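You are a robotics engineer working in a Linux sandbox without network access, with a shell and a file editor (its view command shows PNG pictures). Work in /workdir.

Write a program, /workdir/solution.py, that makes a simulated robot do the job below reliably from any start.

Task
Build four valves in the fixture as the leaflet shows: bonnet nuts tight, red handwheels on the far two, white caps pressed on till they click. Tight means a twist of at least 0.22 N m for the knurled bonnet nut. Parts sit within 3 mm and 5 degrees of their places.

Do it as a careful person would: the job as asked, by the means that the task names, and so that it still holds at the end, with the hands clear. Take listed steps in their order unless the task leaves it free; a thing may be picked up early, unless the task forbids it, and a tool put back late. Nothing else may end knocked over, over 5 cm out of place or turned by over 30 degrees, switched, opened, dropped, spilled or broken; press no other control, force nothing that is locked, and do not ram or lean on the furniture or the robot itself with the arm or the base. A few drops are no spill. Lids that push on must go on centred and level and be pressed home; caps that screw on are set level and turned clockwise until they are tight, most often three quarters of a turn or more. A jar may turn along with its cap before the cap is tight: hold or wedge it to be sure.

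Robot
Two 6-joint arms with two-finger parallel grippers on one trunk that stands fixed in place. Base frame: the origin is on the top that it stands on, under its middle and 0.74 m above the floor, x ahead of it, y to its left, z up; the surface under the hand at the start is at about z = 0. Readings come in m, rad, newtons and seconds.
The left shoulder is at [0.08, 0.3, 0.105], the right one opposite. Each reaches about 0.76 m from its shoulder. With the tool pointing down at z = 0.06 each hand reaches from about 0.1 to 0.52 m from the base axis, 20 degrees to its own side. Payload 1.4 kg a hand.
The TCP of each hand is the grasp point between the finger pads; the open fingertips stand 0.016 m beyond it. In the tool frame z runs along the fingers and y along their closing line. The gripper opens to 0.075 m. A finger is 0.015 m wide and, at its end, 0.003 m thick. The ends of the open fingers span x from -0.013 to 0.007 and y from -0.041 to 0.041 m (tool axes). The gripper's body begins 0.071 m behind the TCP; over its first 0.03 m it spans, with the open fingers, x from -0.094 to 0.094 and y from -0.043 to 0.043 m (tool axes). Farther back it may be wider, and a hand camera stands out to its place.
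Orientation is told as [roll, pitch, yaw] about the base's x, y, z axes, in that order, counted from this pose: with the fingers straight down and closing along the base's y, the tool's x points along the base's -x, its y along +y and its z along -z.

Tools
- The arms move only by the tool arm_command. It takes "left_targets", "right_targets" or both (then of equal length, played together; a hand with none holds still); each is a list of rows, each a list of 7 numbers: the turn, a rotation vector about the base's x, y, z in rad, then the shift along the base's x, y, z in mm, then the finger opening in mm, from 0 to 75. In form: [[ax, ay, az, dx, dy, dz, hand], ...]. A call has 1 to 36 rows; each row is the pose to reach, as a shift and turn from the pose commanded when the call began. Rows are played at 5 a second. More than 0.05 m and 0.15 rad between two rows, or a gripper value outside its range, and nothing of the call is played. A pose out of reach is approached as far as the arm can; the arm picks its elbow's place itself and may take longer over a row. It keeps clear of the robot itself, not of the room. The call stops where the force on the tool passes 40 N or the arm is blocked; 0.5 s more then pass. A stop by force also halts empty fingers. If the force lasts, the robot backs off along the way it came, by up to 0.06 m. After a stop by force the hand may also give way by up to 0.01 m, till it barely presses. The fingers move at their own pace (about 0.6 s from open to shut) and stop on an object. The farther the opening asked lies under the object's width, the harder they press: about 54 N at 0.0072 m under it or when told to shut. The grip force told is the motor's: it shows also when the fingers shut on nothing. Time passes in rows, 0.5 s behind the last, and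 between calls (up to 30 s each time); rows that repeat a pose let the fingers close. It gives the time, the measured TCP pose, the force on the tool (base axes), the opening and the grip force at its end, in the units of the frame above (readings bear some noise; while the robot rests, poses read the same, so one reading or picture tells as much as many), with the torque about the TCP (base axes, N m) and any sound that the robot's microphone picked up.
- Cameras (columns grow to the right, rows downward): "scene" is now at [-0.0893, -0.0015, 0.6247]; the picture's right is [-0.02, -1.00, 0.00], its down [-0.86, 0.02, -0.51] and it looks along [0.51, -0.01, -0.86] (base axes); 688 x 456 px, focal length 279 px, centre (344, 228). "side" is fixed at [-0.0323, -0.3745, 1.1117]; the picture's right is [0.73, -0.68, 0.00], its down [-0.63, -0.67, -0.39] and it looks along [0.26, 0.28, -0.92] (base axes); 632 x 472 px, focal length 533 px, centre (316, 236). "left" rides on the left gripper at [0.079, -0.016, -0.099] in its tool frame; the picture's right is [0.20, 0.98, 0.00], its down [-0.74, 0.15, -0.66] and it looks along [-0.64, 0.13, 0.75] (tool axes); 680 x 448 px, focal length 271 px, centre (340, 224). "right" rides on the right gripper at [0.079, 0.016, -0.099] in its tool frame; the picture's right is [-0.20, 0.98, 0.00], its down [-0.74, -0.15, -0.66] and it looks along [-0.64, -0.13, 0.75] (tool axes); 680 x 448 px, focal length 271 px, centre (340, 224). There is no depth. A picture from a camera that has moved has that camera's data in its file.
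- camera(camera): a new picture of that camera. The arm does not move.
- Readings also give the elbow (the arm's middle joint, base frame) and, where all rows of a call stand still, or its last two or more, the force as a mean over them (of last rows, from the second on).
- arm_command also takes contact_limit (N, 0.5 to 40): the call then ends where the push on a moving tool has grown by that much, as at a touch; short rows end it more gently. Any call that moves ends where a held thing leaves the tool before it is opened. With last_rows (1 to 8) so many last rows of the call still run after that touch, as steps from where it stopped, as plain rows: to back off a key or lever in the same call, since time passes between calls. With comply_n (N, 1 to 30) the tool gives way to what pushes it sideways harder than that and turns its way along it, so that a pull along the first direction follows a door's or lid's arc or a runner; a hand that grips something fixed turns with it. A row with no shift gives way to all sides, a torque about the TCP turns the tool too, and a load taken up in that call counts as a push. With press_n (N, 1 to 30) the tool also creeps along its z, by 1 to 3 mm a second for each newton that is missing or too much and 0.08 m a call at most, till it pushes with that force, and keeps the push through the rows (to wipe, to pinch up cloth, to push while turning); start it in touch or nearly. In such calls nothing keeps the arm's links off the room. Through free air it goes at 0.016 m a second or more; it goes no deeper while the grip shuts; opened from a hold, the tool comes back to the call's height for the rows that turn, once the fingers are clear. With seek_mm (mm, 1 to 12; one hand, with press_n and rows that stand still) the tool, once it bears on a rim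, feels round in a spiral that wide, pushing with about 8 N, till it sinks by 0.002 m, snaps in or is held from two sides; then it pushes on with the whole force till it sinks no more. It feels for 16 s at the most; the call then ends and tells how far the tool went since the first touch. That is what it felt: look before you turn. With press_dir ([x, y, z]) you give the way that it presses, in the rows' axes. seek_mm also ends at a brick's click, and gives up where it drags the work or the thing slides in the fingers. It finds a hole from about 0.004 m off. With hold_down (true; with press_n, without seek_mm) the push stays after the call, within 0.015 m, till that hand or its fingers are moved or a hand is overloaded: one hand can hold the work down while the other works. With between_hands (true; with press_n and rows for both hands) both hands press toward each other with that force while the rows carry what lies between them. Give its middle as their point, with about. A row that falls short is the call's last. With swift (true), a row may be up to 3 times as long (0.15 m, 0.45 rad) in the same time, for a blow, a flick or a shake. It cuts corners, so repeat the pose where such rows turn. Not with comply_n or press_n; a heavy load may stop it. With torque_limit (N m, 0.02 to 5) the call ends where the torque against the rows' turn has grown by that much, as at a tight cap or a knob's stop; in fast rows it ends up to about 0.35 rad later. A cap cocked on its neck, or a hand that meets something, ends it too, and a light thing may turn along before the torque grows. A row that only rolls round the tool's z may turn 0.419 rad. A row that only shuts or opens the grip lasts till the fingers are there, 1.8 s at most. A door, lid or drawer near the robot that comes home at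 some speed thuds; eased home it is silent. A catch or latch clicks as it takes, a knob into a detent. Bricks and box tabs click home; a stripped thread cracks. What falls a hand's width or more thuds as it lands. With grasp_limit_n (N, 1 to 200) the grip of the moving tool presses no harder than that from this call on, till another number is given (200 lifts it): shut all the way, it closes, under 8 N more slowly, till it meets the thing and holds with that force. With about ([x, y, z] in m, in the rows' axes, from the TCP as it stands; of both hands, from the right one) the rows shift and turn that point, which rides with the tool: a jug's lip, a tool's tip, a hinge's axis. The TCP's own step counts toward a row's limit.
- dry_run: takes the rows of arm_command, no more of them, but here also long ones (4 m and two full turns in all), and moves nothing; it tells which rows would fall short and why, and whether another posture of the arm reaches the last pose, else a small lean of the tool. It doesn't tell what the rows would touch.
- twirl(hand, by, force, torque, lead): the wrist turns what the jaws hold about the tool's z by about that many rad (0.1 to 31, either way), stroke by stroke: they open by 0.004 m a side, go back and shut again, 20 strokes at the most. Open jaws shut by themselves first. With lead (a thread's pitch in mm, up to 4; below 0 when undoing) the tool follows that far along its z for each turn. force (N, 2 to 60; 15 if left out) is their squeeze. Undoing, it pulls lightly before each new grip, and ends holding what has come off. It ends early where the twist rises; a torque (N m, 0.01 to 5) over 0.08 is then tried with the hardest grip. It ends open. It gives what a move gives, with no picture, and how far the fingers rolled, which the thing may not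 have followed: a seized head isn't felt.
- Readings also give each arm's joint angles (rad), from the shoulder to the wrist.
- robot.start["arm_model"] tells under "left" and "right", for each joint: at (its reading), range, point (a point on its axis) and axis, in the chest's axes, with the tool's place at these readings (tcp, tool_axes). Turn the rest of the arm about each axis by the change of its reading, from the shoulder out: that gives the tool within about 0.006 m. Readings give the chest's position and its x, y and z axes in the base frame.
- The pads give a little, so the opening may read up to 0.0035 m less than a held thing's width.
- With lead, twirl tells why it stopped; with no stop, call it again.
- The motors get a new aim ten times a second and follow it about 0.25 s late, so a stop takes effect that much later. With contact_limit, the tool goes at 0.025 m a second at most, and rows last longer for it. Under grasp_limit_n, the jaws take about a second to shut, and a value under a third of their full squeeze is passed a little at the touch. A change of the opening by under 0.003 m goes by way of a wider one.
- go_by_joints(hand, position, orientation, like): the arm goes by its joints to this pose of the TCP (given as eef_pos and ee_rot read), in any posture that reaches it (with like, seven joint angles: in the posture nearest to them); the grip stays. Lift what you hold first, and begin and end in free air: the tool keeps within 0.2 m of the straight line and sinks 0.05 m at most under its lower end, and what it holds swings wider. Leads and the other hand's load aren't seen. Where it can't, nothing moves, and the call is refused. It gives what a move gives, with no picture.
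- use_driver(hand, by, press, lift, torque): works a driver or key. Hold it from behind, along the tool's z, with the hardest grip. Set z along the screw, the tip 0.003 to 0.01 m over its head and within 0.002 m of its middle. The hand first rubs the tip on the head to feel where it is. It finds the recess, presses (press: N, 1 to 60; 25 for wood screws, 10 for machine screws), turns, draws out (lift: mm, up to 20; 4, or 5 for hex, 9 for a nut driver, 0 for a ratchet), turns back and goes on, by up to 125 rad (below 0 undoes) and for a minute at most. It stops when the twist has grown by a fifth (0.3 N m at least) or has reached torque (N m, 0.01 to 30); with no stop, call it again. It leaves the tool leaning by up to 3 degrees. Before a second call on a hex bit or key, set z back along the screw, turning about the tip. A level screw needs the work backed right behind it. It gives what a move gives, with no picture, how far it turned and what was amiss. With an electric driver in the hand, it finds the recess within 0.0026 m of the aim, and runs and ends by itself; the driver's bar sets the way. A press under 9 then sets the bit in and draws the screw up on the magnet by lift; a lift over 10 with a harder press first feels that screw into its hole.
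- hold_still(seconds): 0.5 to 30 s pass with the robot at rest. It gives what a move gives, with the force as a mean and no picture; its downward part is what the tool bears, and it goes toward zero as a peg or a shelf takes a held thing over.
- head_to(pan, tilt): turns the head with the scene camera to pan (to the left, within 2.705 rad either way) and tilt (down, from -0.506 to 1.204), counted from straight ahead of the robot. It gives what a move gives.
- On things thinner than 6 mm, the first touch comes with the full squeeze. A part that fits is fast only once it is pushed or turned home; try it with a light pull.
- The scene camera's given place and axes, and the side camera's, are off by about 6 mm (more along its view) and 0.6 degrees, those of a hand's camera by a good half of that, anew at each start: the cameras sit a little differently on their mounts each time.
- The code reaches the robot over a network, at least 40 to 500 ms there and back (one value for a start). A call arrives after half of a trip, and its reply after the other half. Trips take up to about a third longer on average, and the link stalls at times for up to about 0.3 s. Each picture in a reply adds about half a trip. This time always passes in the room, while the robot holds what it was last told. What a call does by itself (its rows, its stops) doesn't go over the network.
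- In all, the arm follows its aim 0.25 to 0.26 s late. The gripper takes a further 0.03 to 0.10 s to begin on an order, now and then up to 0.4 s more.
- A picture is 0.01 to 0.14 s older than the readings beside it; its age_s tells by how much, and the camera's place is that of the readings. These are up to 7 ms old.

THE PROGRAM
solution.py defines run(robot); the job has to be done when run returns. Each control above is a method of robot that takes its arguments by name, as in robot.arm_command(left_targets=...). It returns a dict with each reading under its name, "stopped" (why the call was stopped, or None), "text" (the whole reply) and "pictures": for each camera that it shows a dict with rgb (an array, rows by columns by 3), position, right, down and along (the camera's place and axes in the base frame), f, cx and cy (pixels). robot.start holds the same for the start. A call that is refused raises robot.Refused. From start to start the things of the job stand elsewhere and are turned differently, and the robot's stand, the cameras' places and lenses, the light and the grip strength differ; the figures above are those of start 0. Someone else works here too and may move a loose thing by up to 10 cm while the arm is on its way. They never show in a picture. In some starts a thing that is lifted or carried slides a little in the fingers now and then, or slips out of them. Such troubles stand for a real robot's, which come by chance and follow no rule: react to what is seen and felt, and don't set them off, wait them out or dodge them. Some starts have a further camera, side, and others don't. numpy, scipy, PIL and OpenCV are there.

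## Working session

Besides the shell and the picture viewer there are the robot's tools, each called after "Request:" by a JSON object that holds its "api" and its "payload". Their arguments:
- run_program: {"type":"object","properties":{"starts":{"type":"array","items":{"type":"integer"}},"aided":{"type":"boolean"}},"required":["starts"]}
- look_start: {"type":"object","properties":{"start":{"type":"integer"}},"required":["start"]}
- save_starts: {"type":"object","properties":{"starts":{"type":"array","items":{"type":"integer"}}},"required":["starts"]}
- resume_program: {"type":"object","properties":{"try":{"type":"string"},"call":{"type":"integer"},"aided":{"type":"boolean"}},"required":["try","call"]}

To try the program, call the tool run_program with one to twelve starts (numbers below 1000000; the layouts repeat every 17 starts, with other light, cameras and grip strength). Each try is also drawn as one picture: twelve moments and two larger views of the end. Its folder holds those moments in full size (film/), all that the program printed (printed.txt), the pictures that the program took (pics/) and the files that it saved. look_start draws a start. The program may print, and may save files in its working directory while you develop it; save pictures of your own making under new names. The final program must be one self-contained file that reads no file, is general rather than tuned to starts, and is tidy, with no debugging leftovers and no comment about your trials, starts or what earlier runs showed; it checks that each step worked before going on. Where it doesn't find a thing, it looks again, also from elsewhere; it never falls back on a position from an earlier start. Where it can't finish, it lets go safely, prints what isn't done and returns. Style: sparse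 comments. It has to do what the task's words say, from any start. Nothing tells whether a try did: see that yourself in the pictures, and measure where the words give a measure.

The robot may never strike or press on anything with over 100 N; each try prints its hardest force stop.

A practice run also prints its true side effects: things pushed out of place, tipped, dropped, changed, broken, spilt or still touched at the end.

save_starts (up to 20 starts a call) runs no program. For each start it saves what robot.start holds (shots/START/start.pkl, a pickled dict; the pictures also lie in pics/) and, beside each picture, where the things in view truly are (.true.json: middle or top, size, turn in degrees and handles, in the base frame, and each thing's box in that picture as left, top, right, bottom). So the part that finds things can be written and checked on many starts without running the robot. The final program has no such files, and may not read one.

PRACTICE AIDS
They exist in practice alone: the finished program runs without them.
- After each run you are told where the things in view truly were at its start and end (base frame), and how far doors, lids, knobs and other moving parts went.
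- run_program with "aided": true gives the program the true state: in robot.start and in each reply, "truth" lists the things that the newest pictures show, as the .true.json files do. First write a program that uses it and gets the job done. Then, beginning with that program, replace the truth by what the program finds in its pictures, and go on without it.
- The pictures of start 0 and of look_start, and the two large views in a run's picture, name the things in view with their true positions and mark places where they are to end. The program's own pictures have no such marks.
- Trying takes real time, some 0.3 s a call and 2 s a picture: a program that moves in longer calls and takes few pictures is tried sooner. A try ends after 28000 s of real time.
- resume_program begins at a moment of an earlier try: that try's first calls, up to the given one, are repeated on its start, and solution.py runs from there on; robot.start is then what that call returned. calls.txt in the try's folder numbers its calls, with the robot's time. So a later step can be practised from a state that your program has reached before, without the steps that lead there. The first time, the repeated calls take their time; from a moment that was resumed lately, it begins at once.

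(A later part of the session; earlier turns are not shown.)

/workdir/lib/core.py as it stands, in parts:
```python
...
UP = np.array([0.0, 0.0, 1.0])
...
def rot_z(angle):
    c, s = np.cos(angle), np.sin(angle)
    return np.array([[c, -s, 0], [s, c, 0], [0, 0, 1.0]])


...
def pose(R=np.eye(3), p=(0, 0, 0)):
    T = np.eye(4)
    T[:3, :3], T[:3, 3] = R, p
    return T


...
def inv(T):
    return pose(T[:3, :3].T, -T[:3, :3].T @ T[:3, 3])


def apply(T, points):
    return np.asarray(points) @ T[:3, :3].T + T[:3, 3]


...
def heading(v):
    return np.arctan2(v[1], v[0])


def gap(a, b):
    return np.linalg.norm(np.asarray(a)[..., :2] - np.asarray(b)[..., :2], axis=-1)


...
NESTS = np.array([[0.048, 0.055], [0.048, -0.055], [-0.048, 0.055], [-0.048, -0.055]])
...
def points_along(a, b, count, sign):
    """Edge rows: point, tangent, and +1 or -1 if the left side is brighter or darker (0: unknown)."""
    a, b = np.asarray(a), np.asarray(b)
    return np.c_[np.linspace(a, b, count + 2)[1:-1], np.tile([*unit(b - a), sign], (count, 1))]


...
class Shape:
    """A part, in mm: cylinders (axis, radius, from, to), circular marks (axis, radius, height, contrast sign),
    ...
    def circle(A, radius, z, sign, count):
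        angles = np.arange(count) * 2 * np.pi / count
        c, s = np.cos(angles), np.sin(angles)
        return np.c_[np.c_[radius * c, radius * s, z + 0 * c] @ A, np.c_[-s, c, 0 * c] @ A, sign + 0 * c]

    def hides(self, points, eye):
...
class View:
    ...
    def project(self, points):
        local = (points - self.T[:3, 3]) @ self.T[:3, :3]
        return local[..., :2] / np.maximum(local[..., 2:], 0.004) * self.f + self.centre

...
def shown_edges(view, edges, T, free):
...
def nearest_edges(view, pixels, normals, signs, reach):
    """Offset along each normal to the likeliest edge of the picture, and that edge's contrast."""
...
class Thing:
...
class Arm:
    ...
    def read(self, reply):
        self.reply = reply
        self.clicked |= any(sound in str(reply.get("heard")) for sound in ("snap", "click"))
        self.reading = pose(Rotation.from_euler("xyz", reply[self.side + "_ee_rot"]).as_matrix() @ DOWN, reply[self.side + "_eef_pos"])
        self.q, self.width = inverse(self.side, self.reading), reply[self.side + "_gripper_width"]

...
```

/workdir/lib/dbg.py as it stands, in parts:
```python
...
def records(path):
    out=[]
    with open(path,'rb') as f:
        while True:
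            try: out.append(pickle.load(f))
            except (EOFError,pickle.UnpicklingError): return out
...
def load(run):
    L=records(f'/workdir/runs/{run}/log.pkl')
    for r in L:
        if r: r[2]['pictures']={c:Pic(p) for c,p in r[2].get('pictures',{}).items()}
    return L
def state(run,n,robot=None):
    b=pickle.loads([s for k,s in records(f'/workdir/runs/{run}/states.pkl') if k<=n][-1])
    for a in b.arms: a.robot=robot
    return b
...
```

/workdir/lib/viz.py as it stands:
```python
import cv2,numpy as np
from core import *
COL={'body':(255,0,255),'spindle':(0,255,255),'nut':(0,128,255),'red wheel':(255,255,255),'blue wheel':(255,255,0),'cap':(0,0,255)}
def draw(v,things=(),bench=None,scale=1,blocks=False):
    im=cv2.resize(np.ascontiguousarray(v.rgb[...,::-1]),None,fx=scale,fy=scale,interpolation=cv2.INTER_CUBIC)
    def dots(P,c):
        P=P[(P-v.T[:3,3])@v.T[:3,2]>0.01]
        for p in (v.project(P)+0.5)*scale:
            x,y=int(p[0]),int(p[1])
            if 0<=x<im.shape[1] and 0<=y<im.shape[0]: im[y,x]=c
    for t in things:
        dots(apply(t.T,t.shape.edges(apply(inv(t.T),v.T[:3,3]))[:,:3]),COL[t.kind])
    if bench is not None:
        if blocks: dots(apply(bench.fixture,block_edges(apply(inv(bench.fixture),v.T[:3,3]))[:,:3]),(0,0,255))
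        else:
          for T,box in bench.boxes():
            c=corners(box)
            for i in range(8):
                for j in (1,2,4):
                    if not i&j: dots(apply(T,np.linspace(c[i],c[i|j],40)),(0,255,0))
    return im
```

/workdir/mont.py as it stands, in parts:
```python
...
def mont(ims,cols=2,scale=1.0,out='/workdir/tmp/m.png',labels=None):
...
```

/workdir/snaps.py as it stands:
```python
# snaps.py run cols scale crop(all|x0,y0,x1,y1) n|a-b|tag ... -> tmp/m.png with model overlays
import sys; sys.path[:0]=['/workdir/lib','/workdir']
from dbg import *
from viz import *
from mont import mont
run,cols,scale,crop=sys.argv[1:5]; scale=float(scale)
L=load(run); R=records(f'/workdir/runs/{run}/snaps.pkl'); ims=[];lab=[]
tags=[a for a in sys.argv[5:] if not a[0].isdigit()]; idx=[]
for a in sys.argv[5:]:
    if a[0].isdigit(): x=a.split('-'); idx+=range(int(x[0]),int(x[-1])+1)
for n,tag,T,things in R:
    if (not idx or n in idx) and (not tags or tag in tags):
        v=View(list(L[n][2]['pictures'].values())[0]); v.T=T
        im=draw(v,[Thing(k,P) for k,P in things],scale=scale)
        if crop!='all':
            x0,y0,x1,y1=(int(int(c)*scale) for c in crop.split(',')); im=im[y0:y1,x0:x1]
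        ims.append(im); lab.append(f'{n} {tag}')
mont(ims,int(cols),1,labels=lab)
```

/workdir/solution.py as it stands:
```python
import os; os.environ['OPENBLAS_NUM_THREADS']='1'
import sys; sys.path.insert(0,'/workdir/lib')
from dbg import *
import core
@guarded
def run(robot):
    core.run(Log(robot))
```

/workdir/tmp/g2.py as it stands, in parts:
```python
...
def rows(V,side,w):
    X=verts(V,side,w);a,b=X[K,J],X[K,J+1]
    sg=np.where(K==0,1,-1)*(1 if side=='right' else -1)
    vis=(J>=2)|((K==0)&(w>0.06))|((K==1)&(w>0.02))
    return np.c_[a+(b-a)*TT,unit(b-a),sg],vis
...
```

```bash
cd /workdir && grep -n "" runs/013_start1/trace.txt | sed -n '/^[0-9]*:1[3-5][0-9] /p' | cut -d: -f2- | cut -c1-250 | tail -22; echo; sed -n '/^505 SCREW/,/^571 GO/p' runs/013_start2/trace.txt | cut -c1-160; grep -E "mounted" runs/013_start2/trace.txt | head -44
```

```text
136 sink 13.41 [-4.6 2.3 -1.0] [-0.40 -0.90 -0.10]
137 sink 13.37 [-5.4 1.8 2.3] [3.7 -3.6 4.8]
137 sunk [-3.4 -0.5 5.3]
139 aligned 5 [0.00 0.00 0.00] [-0.2 -0.4 17.0]
140 sink 20.37 [-2.17 1.76 -2.39] [1.10 -2.70 1.10]
141 sink 16.76 [-2.65 1.59 -1.34] [-0.60 1.50 1.40]
142 sink 15.68 [-3.13 1.61 1.18] [0.60 -1.60 2.20]
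142 sunk [-0.1 -0.6 7.6]
145 aligned 6 [0.25 0.50 0.00] [-0.1 0.6 15.8]
146 sink 16.95 [-2.2 1.2 -3.6] [1.10 -1.60 -0.90]
147 sink 13.24 [-4.8 1.2 -0.5] [0.20 -1.60 1.00]
148 sink 10.94 [-5.1 2.0 0.9] [-0.20 -0.80 1.80]
149 sink 9.95 [-4.8 1.7 2.2] [1.2 -2.3 4.2]
149 sunk [-2.80 2.06 1.90]
152 sight [0.27 -0.48 -0.12]
152 mounted body 3 [0.46 0.81 -1.05] 0.00 0.54 127
152 GO left body [17.7 -152.2 23.5]
153    >> arm_command ['left hand out of reach, approached as far as the arm can: row 10 (row 10: the arm would meet the other arm; short by 0.025 m and 0.105 rad)']
153 TROUBLE the arm was stopped on its way
155    >> arm_command ['left hand out of reach, approached as far as the arm can: row 1 (row 1: the arm would meet the other arm; short by 0.01 m and 0.0 rad)']
156    >> arm_command ['left hand out of reach, approached as far as the arm can: row 1 (row 1: the arm would meet the other arm; short by 0.005 m and 0.0 rad)']
156 Traceback (most recent call last):

505 SCREW right 0
507 sight [-1.21 1.11 -0.95]
513 stroke 16 2.09 True 36.00 [1.73 -1.33 1.24] 0.14
518 stroke 16 4.17 True 35.60 [-0.16 -0.97 -2.33] 0.12
523 stroke 16 6.27 True 35.60 [0.24 -1.08 -1.50] 0.04
527 stroke 16 8.35 True 36.00 [1.46 -1.68 1.52] 0.11
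533 stroke 16 10.44 True 35.20 [2.3 -2.3 4.8] 0.08
537 stroke 16 12.52 True 35.20 [-0.34 -0.98 0.99] 0.14
541 stroke 16 14.61 True 36.00 [1.53 -0.40 0.77] 0.07
547 stroke 16 16.70 True 35.60 [0.20 -1.15 -3.10] 0.12
551 stroke 16 18.79 True 35.60 [0.81 -1.38 0.86] 0.12
555 stroke 16 20.88 True 36.00 [0.93 -0.52 0.05] 0.11
559    >> arm_command ['stopped in row 12 (right hand): the torque grew by the amount asked; the commanded pose is now the measured one']
559 stroke 16 22.20 False 35.60 [1.68 1.60 0.25] 0.00
565 tighten 0.05 0.14 0.11 [-0.0 0.2 -3.9] 0.08
566 tighten 0.10 0.38 0.11 [-0.7 -0.0 -3.8] 0.06
567 tighten 0.15 0.48 0.11 [-0.8 0.1 -3.9] 0.02
568 tighten 0.20 0.62 0.11 [-0.6 -0.1 -3.9] -0.01
568 stroke 16 23.20 True 36.00 [-0.6 -0.1 -3.8] 0.62
571 sight None
571 mounted nut 0 [-0.67 -0.22 -2.03] 0.00 0.59 62
571 GO right red wheel [216.7 -276.0 7.9]
92 mounted body 3 [-0.98 0.05 -0.91] 0.00 0.54 113
115 mounted body 1 [0.94 -0.93 -0.62] 0.01 0.52 123
134 mounted body 2 [-1.51 -0.69 -0.01] 0.00 0.64 152
156 mounted body 0 [0.57 -0.48 -2.46] 0.00 0.67 158
167 mounted body 2 [0.28 -1.03 -0.02] 0.00 0.55 115
179 mounted spindle 2 [-0.39 -1.50 -0.46] 0.00 0.82 107
191 mounted body 0 [1.73 0.92 0.06] 0.00 0.57 107
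199 mounted spindle 0 [-0.23 0.27 -0.77] 0.00 0.92 121
211 mounted body 3 [0.34 -0.22 -0.02] 0.00 0.53 112
220 mounted spindle 3 [0.10 -0.12 -0.53] 0.00 0.83 109
231 mounted body 1 [0.28 -0.87 0.04] 0.01 0.60 124
239 mounted spindle 1 [-0.08 -0.47 -0.30] 0.00 0.78 102
251 mounted spindle 2 [-0.70 -1.46 -0.02] 0.00 0.80 61
297 mounted nut 2 [-0.55 -1.00 -0.72] 0.00 0.76 81
337 mounted nut 2 [0.10 -0.20 -0.56] 0.00 0.71 72
348 mounted spindle 3 [-1.33 0.79 -0.04] 0.00 0.66 65
364 mounted nut 3 [-0.13 -0.16 -0.96] 0.00 0.78 87
407 mounted nut 3 [0.03 0.08 -0.40] 0.00 0.76 81
419 mounted spindle 1 [-0.48 -1.30 -0.03] 0.00 0.62 56
442 mounted nut 1 [0.07 -0.44 -0.41] 0.00 0.73 82
484 mounted nut 1 [-0.19 -0.63 0.15] 0.00 0.68 73
495 mounted spindle 0 [-0.76 0.56 -0.05] 0.00 0.89 100
505 mounted nut 0 [-0.47 0.76 -0.92] 0.00 0.65 72
571 mounted nut 0 [-0.67 -0.22 -2.03] 0.00 0.59 62
582 mounted spindle 1 [-1.05 -0.44 -0.03] 0.00 0.79 31
590 mounted red wheel 1 [-0.96 0.14 -0.10] 0.00 0.88 82
601 mounted spindle 0 [-1.48 -1.55 -0.08] 0.00 0.70 42
611 mounted red wheel 0 [-0.57 -1.14 -1.27] 0.00 0.81 74
623 mounted spindle 3 [-0.55 0.66 -0.01] 0.00 0.72 18
633 mounted blue wheel 3 [-0.61 0.36 0.26] 0.00 0.86 81
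644 mounted spindle 2 [-1.91 -0.54 -0.06] 0.00 0.62 29
655 mounted blue wheel 2 [-0.95 -0.26 -0.30] 0.00 0.86 73
666 mounted spindle 3 [-0.34 0.49 0.00] 0.00 0.79 27
677 mounted cap 3 [-1.39 0.61 0.24] 0.00 0.92 44
688 mounted spindle 1 [-0.59 -0.11 -0.03] 0.00 0.81 35
698 mounted cap 1 [-0.58 -0.18 -0.15] 0.00 0.96 46
710 mounted spindle 2 [0.00 0.00 0.00] 0.00 0.00 0
757 mounted spindle 2 [-1.07 0.84 -0.04] 0.00 0.93 27
801 mounted spindle 2 [0.00 0.00 0.00] 0.00 0.00 0
842 mounted spindle 2 [0.00 0.00 0.00] 0.00 0.00 0
885 mounted spindle 2 [0.00 0.00 0.00] 0.00 0.00 0
930 mounted spindle 2 [0.00 0.00 0.00] 0.00 0.00 0
975 mounted spindle 2 [0.00 0.00 0.00] 0.00 0.00 0
1017 mounted spindle 2 [0.00 0.00 0.00] 0.00 0.00 0
```

```bash
cd /workdir && for s in 0 1 3 6 8 10 13 16; do stat -c '%y' runs/006_start$s/solution.py runs/006_start$s/log.pkl | cut -c12-19 | tr '\n' ' '; echo; done; sed -n '/^103 GO/,/^150 /p' runs/013_start5/trace.txt | grep -v " sink" | cut -c1-160;  sed -n '/^97 GO/,/^160 /p' runs/013_start4/trace.txt | grep -v " sink" | cut -c1-160; grep -B3 "^241 GO" runs/013_start4/trace.txt
```

```text
15:33:54 15:36:47 
15:33:08 15:34:43 
15:33:06 15:35:55 
15:33:54 15:36:44 
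15:32:59 15:37:09 
15:33:56 15:35:06 
15:33:07 15:36:16 
15:33:44 15:36:34 
103 GO left body [137.5 141.9 26.7]
105 hover body True body [137.5 141.9 26.7] [-2.09 -0.80 -2.75] 0.84 0.01
105 plan 2.56 0 [376.7 113.2 25.6] lean 0.20
108 close look [-0.12 -2.10 -0.91] 9.29 0.47
110 grip 28.20 [0.13 0.08 1.07] [-1.16 -0.30 0.77 -0.40 -0.22 -1.74]
111 held [-1.54 -0.72 -0.57] 8.71 0.03 0.48
114 sight [-1.04 -0.42 0.17]
114 hold 0.49 0.49 [-0.06 0.02 -0.07] [0.00 -0.00 -0.01]
117 aligned 0 [0.00 0.00 0.00] [0.2 0.5 14.1]
120 sunk [3.5 -0.0 6.7]
125 aligned 1 [0.00 0.00 0.00] [-0.5 -0.3 15.8]
128 sunk [2.2 -1.5 6.8]
130 aligned 2 [0.00 0.00 0.00] [-0.0 0.2 16.5]
133 sunk [2.2 -1.5 6.9]
135 aligned 3 [0.00 0.00 0.00] [-0.1 -0.2 17.5]
139 sunk [2.0 -1.3 6.9]
141 aligned 4 [0.00 0.00 0.00] [0.1 -0.1 16.1]
144 sunk [1.9 -2.0 7.4]
149 aligned 5 [0.00 0.00 0.00] [-0.5 1.4 14.5]
97 GO left body [176.7 242.9 25.9]
99 hover body True body [176.7 242.9 25.9] [0.83 1.79 -1.47] 0.86 0.01
99 plan 2.02 2 [269.3 302.0 25.6] lean 0.20
102 close look [-2.2 -3.2 0.0] 10.65 0.37
104 grip 28.00 [0.33 -0.12 1.76] [-0.37 -0.56 0.91 -0.46 0.16 0.90]
105 held [-2.91 1.25 0.59] 11.24 0.00 0.41
106 TROUBLE the body slipped out of the fingers
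112 GO left body [171.6 242.2 22.6]
114 hover body True body [171.6 242.2 22.6] [3.4 3.8 1.1] 0.85 0.01
114 plan 2.04 2 [269.3 302.0 25.6] lean 0.20
117 close look [0.41 -0.38 -0.19] 9.67 0.39
120 grip 28.00 [-0.38 -0.72 -1.16] [-0.35 -0.56 0.93 -0.48 0.16 0.88]
121 held [0.59 1.85 0.10] 9.77 0.01 0.43
124 sight [-0.36 0.10 -0.45]
124 hold 0.36 0.36 [-0.06 -0.01 0.18] [0.00 0.00 0.00]
129 aligned 0 [0.00 0.00 0.00] [-0.8 -0.4 15.2]
132 sunk [3.0 0.0 5.4]
136 aligned 1 [0.00 0.00 0.00] [0.1 -0.6 16.7]
139 sunk [3.0 0.0 5.6]
140 aligned 2 [0.00 0.00 0.00] [-0.2 -0.4 15.8]
144 sunk [3.2 -0.5 5.6]
146 aligned 3 [0.00 0.00 0.00] [0.3 -0.3 17.0]
149 sunk [3.1 -0.2 5.6]
150 aligned 4 [0.00 0.00 0.00] [0.4 0.3 16.4]
155 sunk [2.9 0.2 5.7]
159 aligned 5 [0.00 0.00 0.00] [-0.5 0.0 13.8]
238 sunk [3.0 -0.2 4.9]
241 sight [0.46 -0.00 0.62]
241 mounted body 2 [-0.75 -0.04 0.35] 0.00 0.59 141
241 GO left body [75.1 454.0 21.0]
```

```bash
cd /workdir && python3 snaps.py 013_start5 2 1.4 all 103-120 && cat show.py mont.py
```

```text
import sys; sys.path.insert(0,'/workdir/lib'); sys.path.insert(0,'/workdir')
from dev import *
from mont import mont
import cv2
# show.py run cols scale crop(x0,y0,x1,y1|all) idx...
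run,cols,scale,crop=sys.argv[1:5]
L=load(run); ims=[];lab=[]
idx=[]
for a in sys.argv[5:]:
    if '-' in a: x,y=a.split('-'); idx+=range(int(x),min(len(L),int(y)+1))
    else: idx.append(int(a))
for i in idx:
    for c,p in L[i][2].get('pictures',{}).items():
        im=p['rgb'][...,::-1]
        if crop=='flip': im=im[::-1,::-1]
        elif crop!='all':
            x0,y0,x1,y1=map(int,crop.split(',')); im=im[y0:y1,x0:x1]
        ims.append(np.ascontiguousarray(im)); lab.append(f'{i} {c}')
mont(ims,int(cols),float(scale),labels=lab)
import sys,cv2,numpy as np
def mont(ims,cols=2,scale=1.0,out='/workdir/tmp/m.png',labels=None):
    ims=[cv2.imread(i) if isinstance(i,str) else i for i in ims]
    h=max(i.shape[0] for i in ims);w=max(i.shape[1] for i in ims)
    rows=(len(ims)+cols-1)//cols
    m=np.zeros((rows*h,cols*w,3),np.uint8)
    for k,i in enumerate(ims):
        m[k//cols*h:k//cols*h+i.shape[0],k%cols*w:k%cols*w+i.shape[1]]=i if i.ndim==3 else i[...,None]
    if scale!=1: m=cv2.resize(m,None,fx=scale,fy=scale,interpolation=cv2.INTER_AREA if scale<1 else cv2.INTER_CUBIC)
    if labels:
        for k,l in enumerate(labels): cv2.putText(m,str(l),(int(k%cols*w*scale)+3,int(k//cols*h*scale)+13),0,0.45,(0,255,255),1)
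    cv2.imwrite(out,m)
if __name__=='__main__':
    mont(sys.argv[3:],int(sys.argv[1]),float(sys.argv[2]),labels=[a.split('/')[-1] for a in sys.argv[3:]])
```

View /workdir/tmp/m.png

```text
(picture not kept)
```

```bash
cd /workdir && python3 snaps.py 013_start5 3 3.6 260,30,440,230 72-120 close held hold
```

```text
(no output)
```

View /workdir/tmp/m.png

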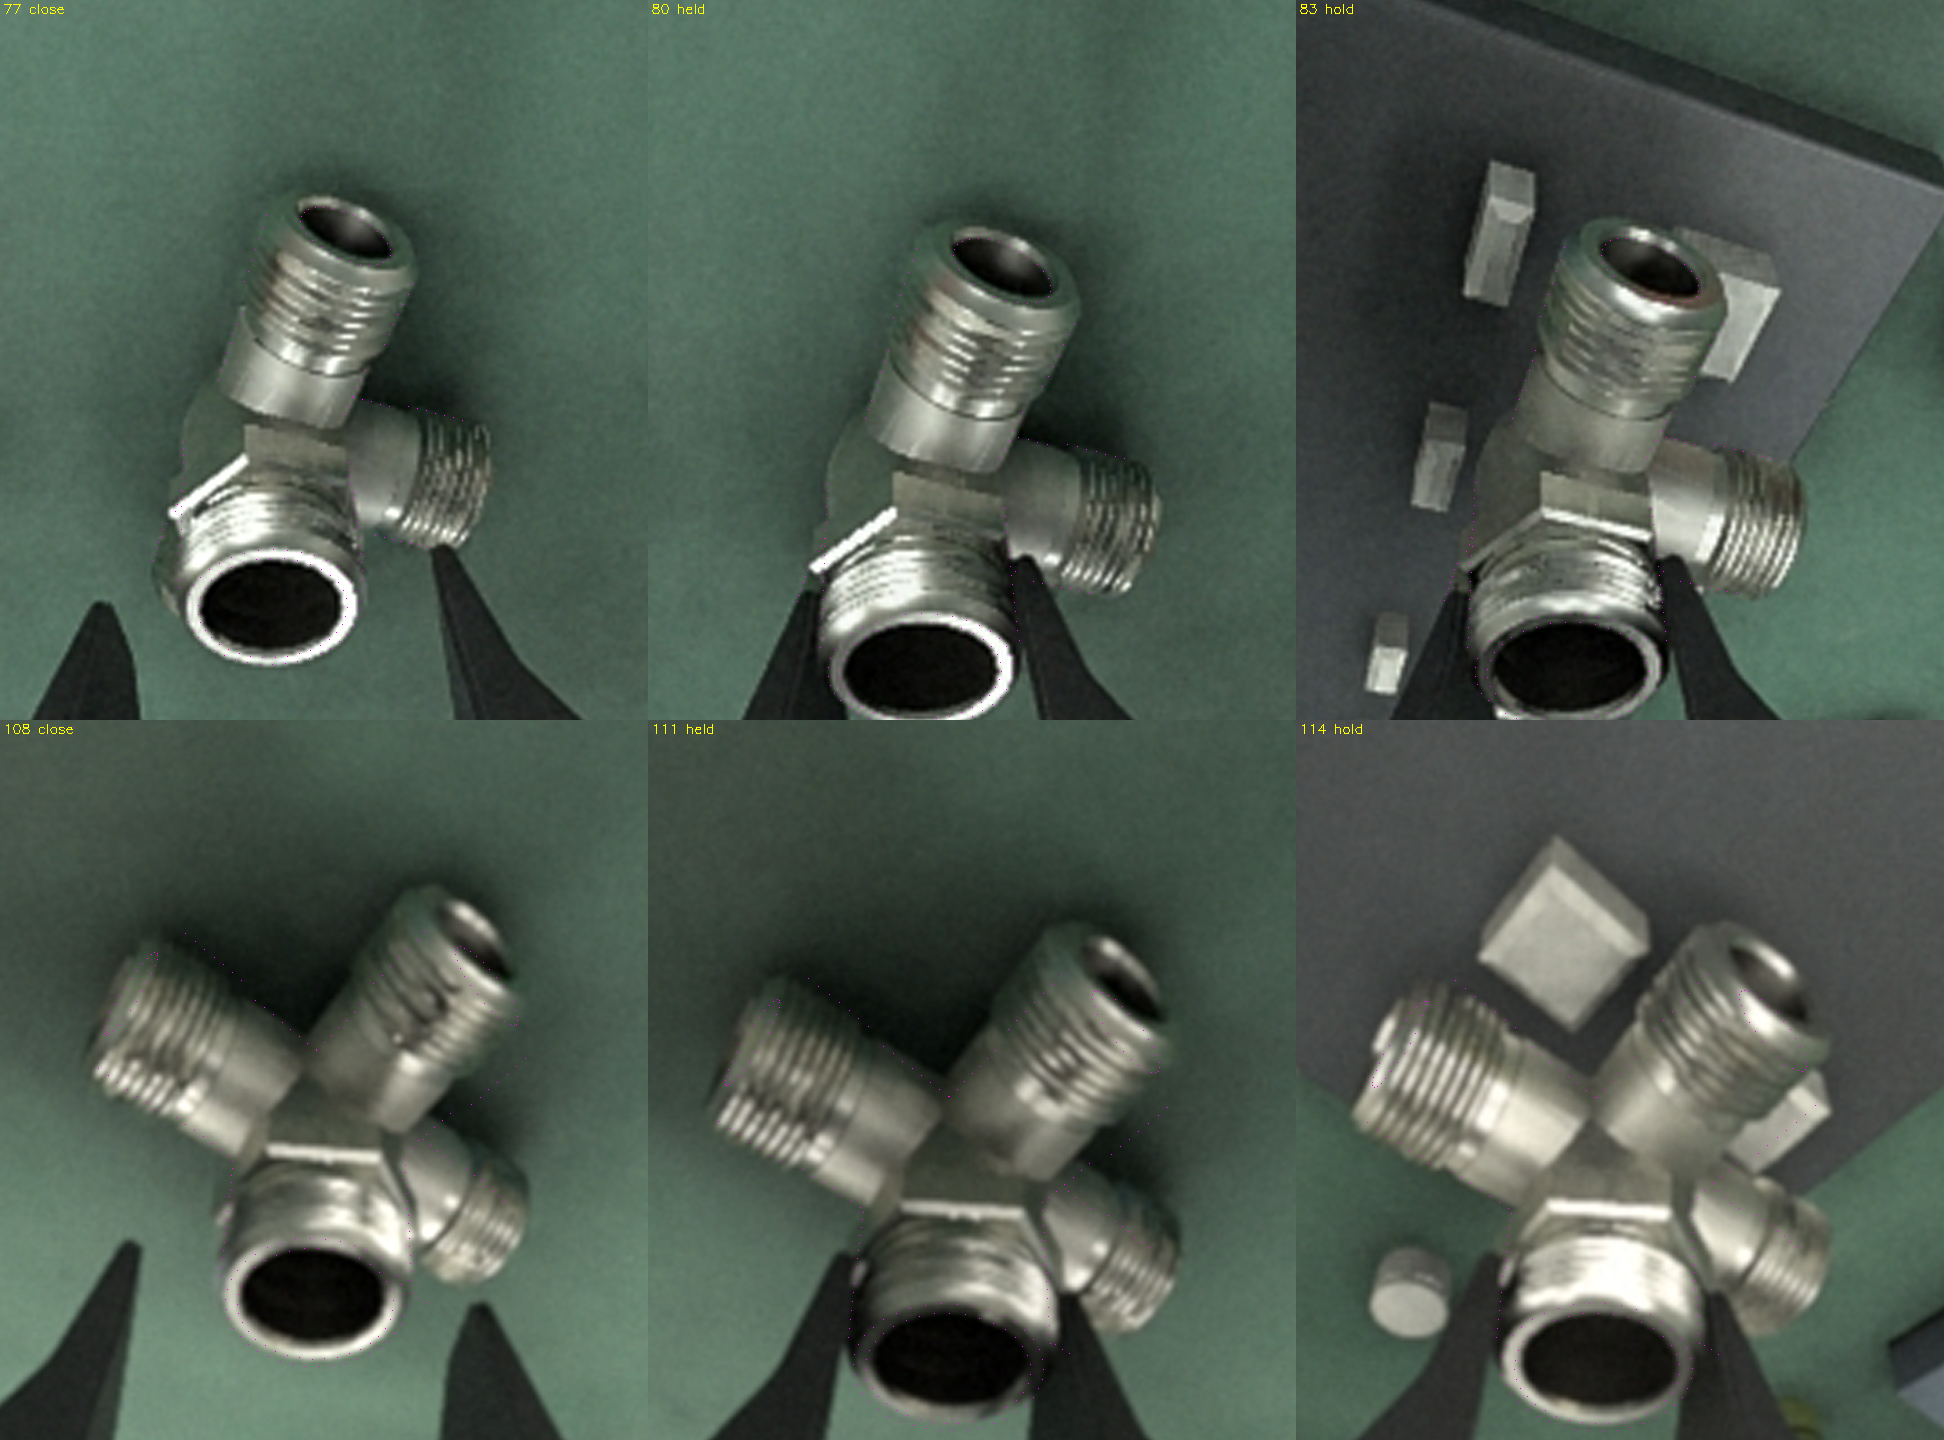

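```bash
cd /workdir && python3 - <<'E'
s=open('lib/viz.py').read()
s=s.replace("im[y,x]=c","im[y:y+1+(scale>2),x:x+1+(scale>2)]=c")
open('lib/viz.py','w').write(s)
E
cat > tmp/bodydata.py <<'E'
import sys; sys.path[:0]=['/workdir/lib','/workdir']
from dbg import *
from core import *
out=[]
for run in ('013_start1','013_start2','013_start4','013_start5','007_start6'):
    L=load(run); R=records(f'/workdir/runs/{run}/snaps.pkl')
    for n,tag,T,things in R:
        if things and things[0][0]=='body' and tag!='hover':
            side,p=list(L[n][2]['pictures'].items())[0]
            b=state(run,n)
            out.append(dict(run=run,n=n,tag=tag,T=T,P=things[0][1],side=side,pic={**p,'rgb':p['rgb']},width=L[n][2].get(side+'_gripper_width',L[n-1][2].get(side+'_gripper_width')),truth=L[n][2].get('truth'),fixture=b.fixture,mount=[a.mount for a in b.arms if a.side==side][0]))
pickle.dump(out,open('/workdir/tmp/bodies.pkl','wb')); print(len(out))
E
python3 tmp/bodydata.py
cat > tmp/b1.py <<'E'
import sys; sys.path[:0]=['/workdir/lib','/workdir']
from dbg import *
from viz import *
from mont import mont
D=pickle.load(open('tmp/bodies.pkl','rb')); ims=[];lab=[]
for d in [d for d in D if d['tag']=='mounted'][::3][:12]:
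    v=View(d['pic']); v.T=d['T']; t=Thing('body',d['P'])
    im=draw(v,[t],scale=4); c=(v.project(t.middle)*4).astype(int)
    ims.append(im[max(c[1]-230,0):c[1]+230,c[0]-230:c[0]+230]); lab.append(f"{d['run']} {d['n']}")
mont(ims,4,1,labels=lab)
E
python3 tmp/b1.py
```

```text
94
```

View /workdir/tmp/m.png

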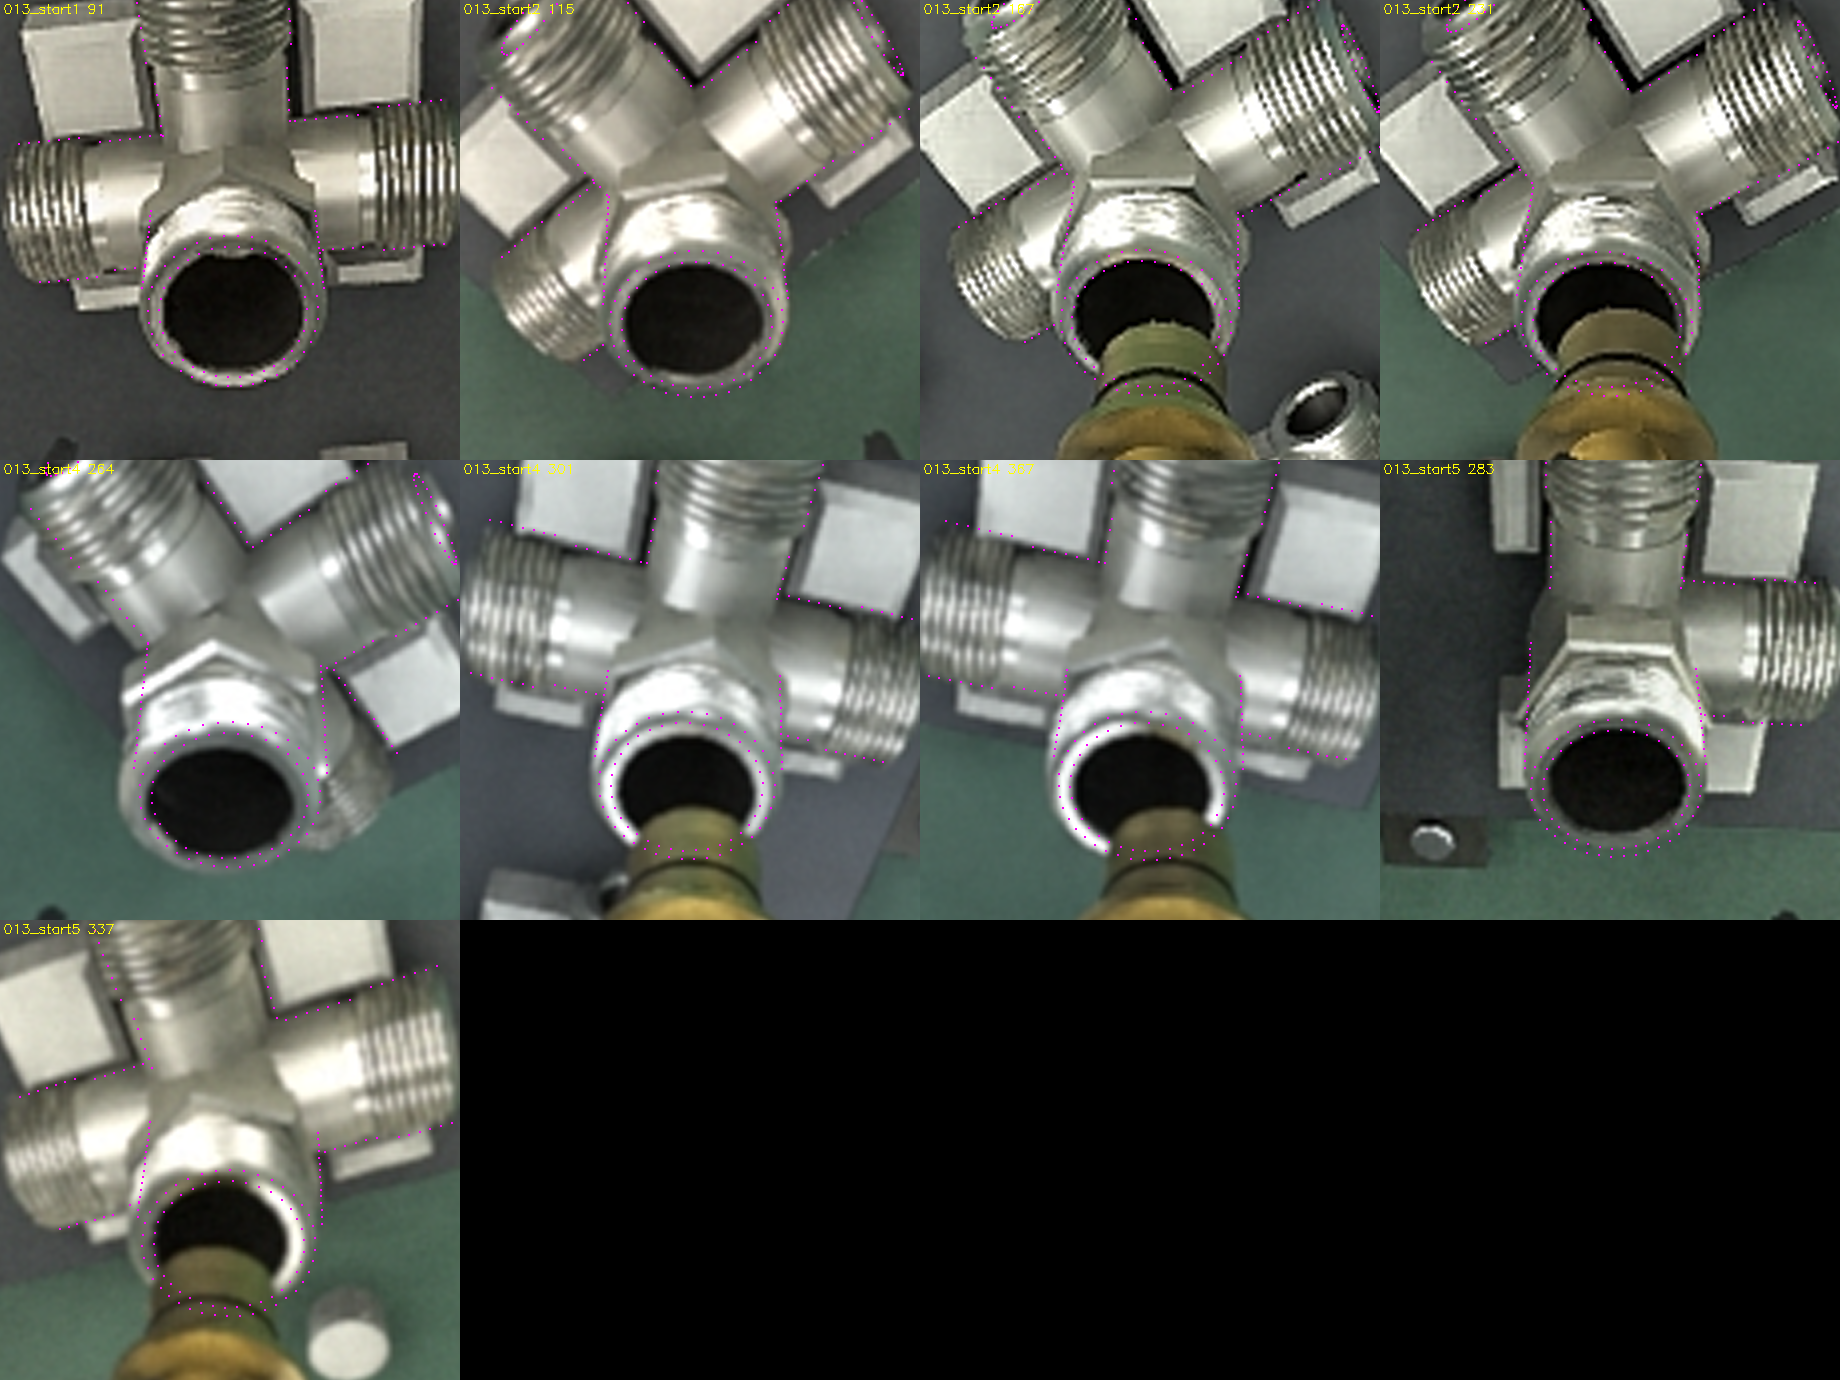

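```bash
cd /workdir && cat > tmp/b2.py <<'E'
import sys; sys.path[:0]=['/workdir/lib','/workdir']
from dbg import *
from viz import *
from mont import mont
D=[d for d in pickle.load(open('tmp/bodies.pkl','rb')) if d['tag']=='mounted']
I=np.eye(3)
def circ(r,z,s,n=48,axis=2): return Shape.circle(np.roll(I,2-axis,0),r/1000,z/1000,s,n)
V=[]
for d in D:
    v=View(d['pic']); v.T=d['T']
    nest=gap(apply(d['fixture'],np.c_[NESTS,[0]*4]),d['P'][:3,3]).argmin()
    seat=d['fixture']@pose(p=[*NESTS[nest],0.0142])
    x=np.array([0,0,9.8])
    for reach in (5,3,2,1.5,1.5):
        def geo(x): return shown_edges(v,lambda e:circ(x[2],51,-1),seat@pose(p=[x[0]/1000,x[1]/1000,0]),v.free)
        _,px,nm,sg=geo(x); off,c=nearest_edges(v,px,nm,sg,reach); tgt=px+nm*off[:,None]; w=c>40
        r=least_squares(lambda x:((geo(x)[1]-tgt)*nm).sum(1)*w,x,loss='cauchy',f_scale=0.4); x=r.x
    tr=[t for t in d['truth'] or [] if 'body' in t['name'] and gap(t['centre'],seat[:3,3])<0.03]
    print(d['run'],d['n'],nest,x,(np.abs(r.fun[w])<0.4).sum(),tr and (tr[0]['yaw'],tr[0].get('size')), round(np.degrees(heading(d['fixture'][:,0])),1))
    d['S']=seat@pose(rot_z(np.radians(tr[0]['yaw']+90) if tr else 0),[x[0]/1000,x[1]/1000,0]); 
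pickle.dump(D,open('tmp/bodies2.pkl','wb'))
print(tr)
E
python3 tmp/b2.py
```

```text
013_start1 91 2 [-0.884 -0.733 10.391] 39 (-90.0, [0.076, 0.051, 0.051]) 0.0
013_start1 152 3 [-0.138  1.295 10.335] 44 (-89.0, [0.076, 0.051, 0.051]) 0.0
013_start2 92 3 [-0.737  0.053 10.236] 39 (-90.0, [0.076, 0.051, 0.051]) -0.1
013_start2 115 1 [-0.527 -0.356  9.849] 31 (-90.0, [0.076, 0.051, 0.051]) -0.1
013_start2 134 2 [-0.866 -0.734 10.416] 42 (-90.0, [0.076, 0.051, 0.051]) -0.1
013_start2 156 0 [-0.63   0.799 10.435] 39 (-90.0, [0.076, 0.051, 0.051]) -0.1
013_start2 167 2 [-0.773 -0.622 10.438] 35 (-90.0, [0.076, 0.051, 0.051]) -0.1
013_start2 191 0 [-0.72   0.92  10.387] 35 (-90.0, [0.076, 0.051, 0.051]) -0.1
013_start2 211 3 [-0.524  0.186 10.411] 32 (-90.0, [0.076, 0.051, 0.051]) -0.1
013_start2 231 1 [-0.105 -0.605 10.443] 30 (-90.0, [0.076, 0.051, 0.051]) -0.1
013_start4 97 3 [-0.96   1.15   9.986] 30 (-90.0, [0.076, 0.051, 0.051]) 0.5
013_start4 241 2 [ 0.168  0.126 10.129] 46 (-90.0, [0.076, 0.051, 0.051]) 0.5
013_start4 264 0 [-0.72  -1.554  9.714] 32 (-91.0, [0.076, 0.051, 0.051]) 0.5
013_start4 266 0 [-0.272 -1.211 10.015] 34 (-91.0, [0.076, 0.051, 0.051]) 0.5
013_start4 290 1 [-0.254  0.636  9.964] 45 (-91.0, [0.076, 0.051, 0.051]) 0.5
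013_start4 301 2 [ 0.043  0.203 10.145] 35 (-90.0, [0.076, 0.051, 0.051]) 0.5
013_start4 323 3 [-1.036  1.069 10.166] 25 (-90.0, [0.076, 0.051, 0.051]) 0.5
013_start4 347 1 [-0.326  0.535 10.114] 23 (-91.0, [0.076, 0.051, 0.051]) 0.5
013_start4 367 0 [-0.374 -1.106 10.064] 35 (-91.0, [0.076, 0.051, 0.051]) 0.5
013_start5 90 3 [ 0.73  -0.968 10.276] 46 (-90.0, [0.076, 0.051, 0.051]) 0.2
013_start5 263 1 [-0.533 -0.874  9.768] 32 (-90.0, [0.076, 0.051, 0.051]) 0.2
013_start5 283 2 [-0.325 -1.642  9.869] 30 (-90.0, [0.076, 0.051, 0.051]) 0.2
013_start5 306 0 [-0.352  0.732  9.885] 46 (-90.0, [0.076, 0.051, 0.051]) 0.2
013_start5 317 2 [-0.354 -1.088 10.061] 32 (-90.0, [0.076, 0.051, 0.051]) 0.2
013_start5 337 0 [-0.212  0.722  9.964] 28 (-90.0, [0.076, 0.051, 0.051]) 0.2
013_start5 361 3 [ 1.056 -0.806 10.25 ] 20 (-90.0, [0.076, 0.051, 0.051]) 0.2
[{'name': 'nickel-plated valve body', 'centre': [0.262, -0.006, 0.039], 'size': [0.076, 0.051, 0.051], 'yaw': -90.0, 'tilt': 0, 'foot_top_z': [0.014, 0.065]}]
```

```bash
cd /workdir && cat > tmp/b3.py <<'E'
import sys; sys.path[:0]=['/workdir/lib','/workdir']
from dbg import *
from viz import *
from mont import mont
D=pickle.load(open('tmp/bodies2.pkl','rb'))
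I=np.eye(3)
names='h r1 r2 rn rb zb L L2 rp Rh zh a1 rtop'.split()
p0=np.array([11.4,10.2,10.8,13.9,10.0,50.6,38,36,6.9,15.5,35,21,12.8])
def circ(r,z,s,n,axis,h): 
    c=Shape.circle(np.roll(I,2-axis,0),r/1000,z/1000,s,n); c[:,2]+=h/1000*(axis!=2); return c
def sil(axis,r,a,b,eye,h,n):
    A=np.roll(I,2-axis,0); o=UP*h/1000*(axis!=2); x,y,_=A@(eye-o); rows=[]
    for s in (1,-1):
        an=np.arctan2(y,x)+s*np.arccos(r/1000/np.hypot(x,y)); side=r/1000*(np.cos(an)*A[0]+np.sin(an)*A[1])+o
        rows.append(points_along(side+a/1000*A[2],side+b/1000*A[2],n,0))
    return np.vstack(rows)
def model(p,eye):
    h,r1,r2,rn,rb,zb,L,L2,rp,Rh,zh,a1,rtop=p
    hx=[np.array([Rh*np.cos(a),Rh*np.sin(a),zh])/1000 for a in np.arange(7)*np.pi/3]
    G=[circ(rb,zb,-1,32,2,h),sil(2,rn,39,48,eye,h,5),
       np.vstack([sil(1,r1,13,21,eye,h,4),sil(1,r1,-21,-13,eye,h,4),sil(0,r1,-20,-13,eye,h,4)]),
       np.vstack([sil(1,r2,25,36,eye,h,6),sil(1,r2,-36,-25,eye,h,6),sil(0,r2,-34,-23,eye,h,6)]),
       np.vstack([circ(rp,L,0,20,1,h),circ(rp,-L,0,20,1,h),circ(rp,-L2,0,20,0,h)]),
       np.vstack([points_along(a,b,6,0) for a,b in zip(hx,hx[1:])]),
       np.vstack([circ(r1,a1,0,28,1,h),circ(r1,-a1,0,28,1,h),circ(r1,-a1+L-L2,0,28,0,h)]),circ(rtop,51,0,32,2,h)]
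    return np.vstack(G),np.concatenate([[i]*len(g) for i,g in enumerate(G)])
occ=Shape([(1,9.3,-37,37),(0,9.3,-35,0),(2,13,0,37)],[(2,1,1,0)],1,1)
if __name__=='__main__':
    ims=[];lab=[]
    for d in [D[i] for i in (0,1,2,3,4,5)]:
        v=View(d['pic']); v.T=d['T']; S=d['S']; eye=apply(inv(S),v.T[:3,3]); rows,g=model(p0,eye)
        k=~occ.hides(rows[:,:3]-UP*0.0114,eye-UP*0.0114)
        sc=3.6; im=draw(v,scale=sc)
        for x,y in (v.project(apply(S,rows[k,:3]))+0.5)*sc: im[int(y):int(y)+2,int(x):int(x)+2]=(255,0,255)
        c=(v.project(apply(S,[-0.008,0,0.015]))*sc).astype(int)
        ims.append(im[max(c[1]-320,0):c[1]+320,c[0]-320:c[0]+320]); lab.append(f"{d['run']} {d['n']}")
    mont(ims,3,1,labels=lab)
E
python3 tmp/b3.py
```

```text
(no output)
```

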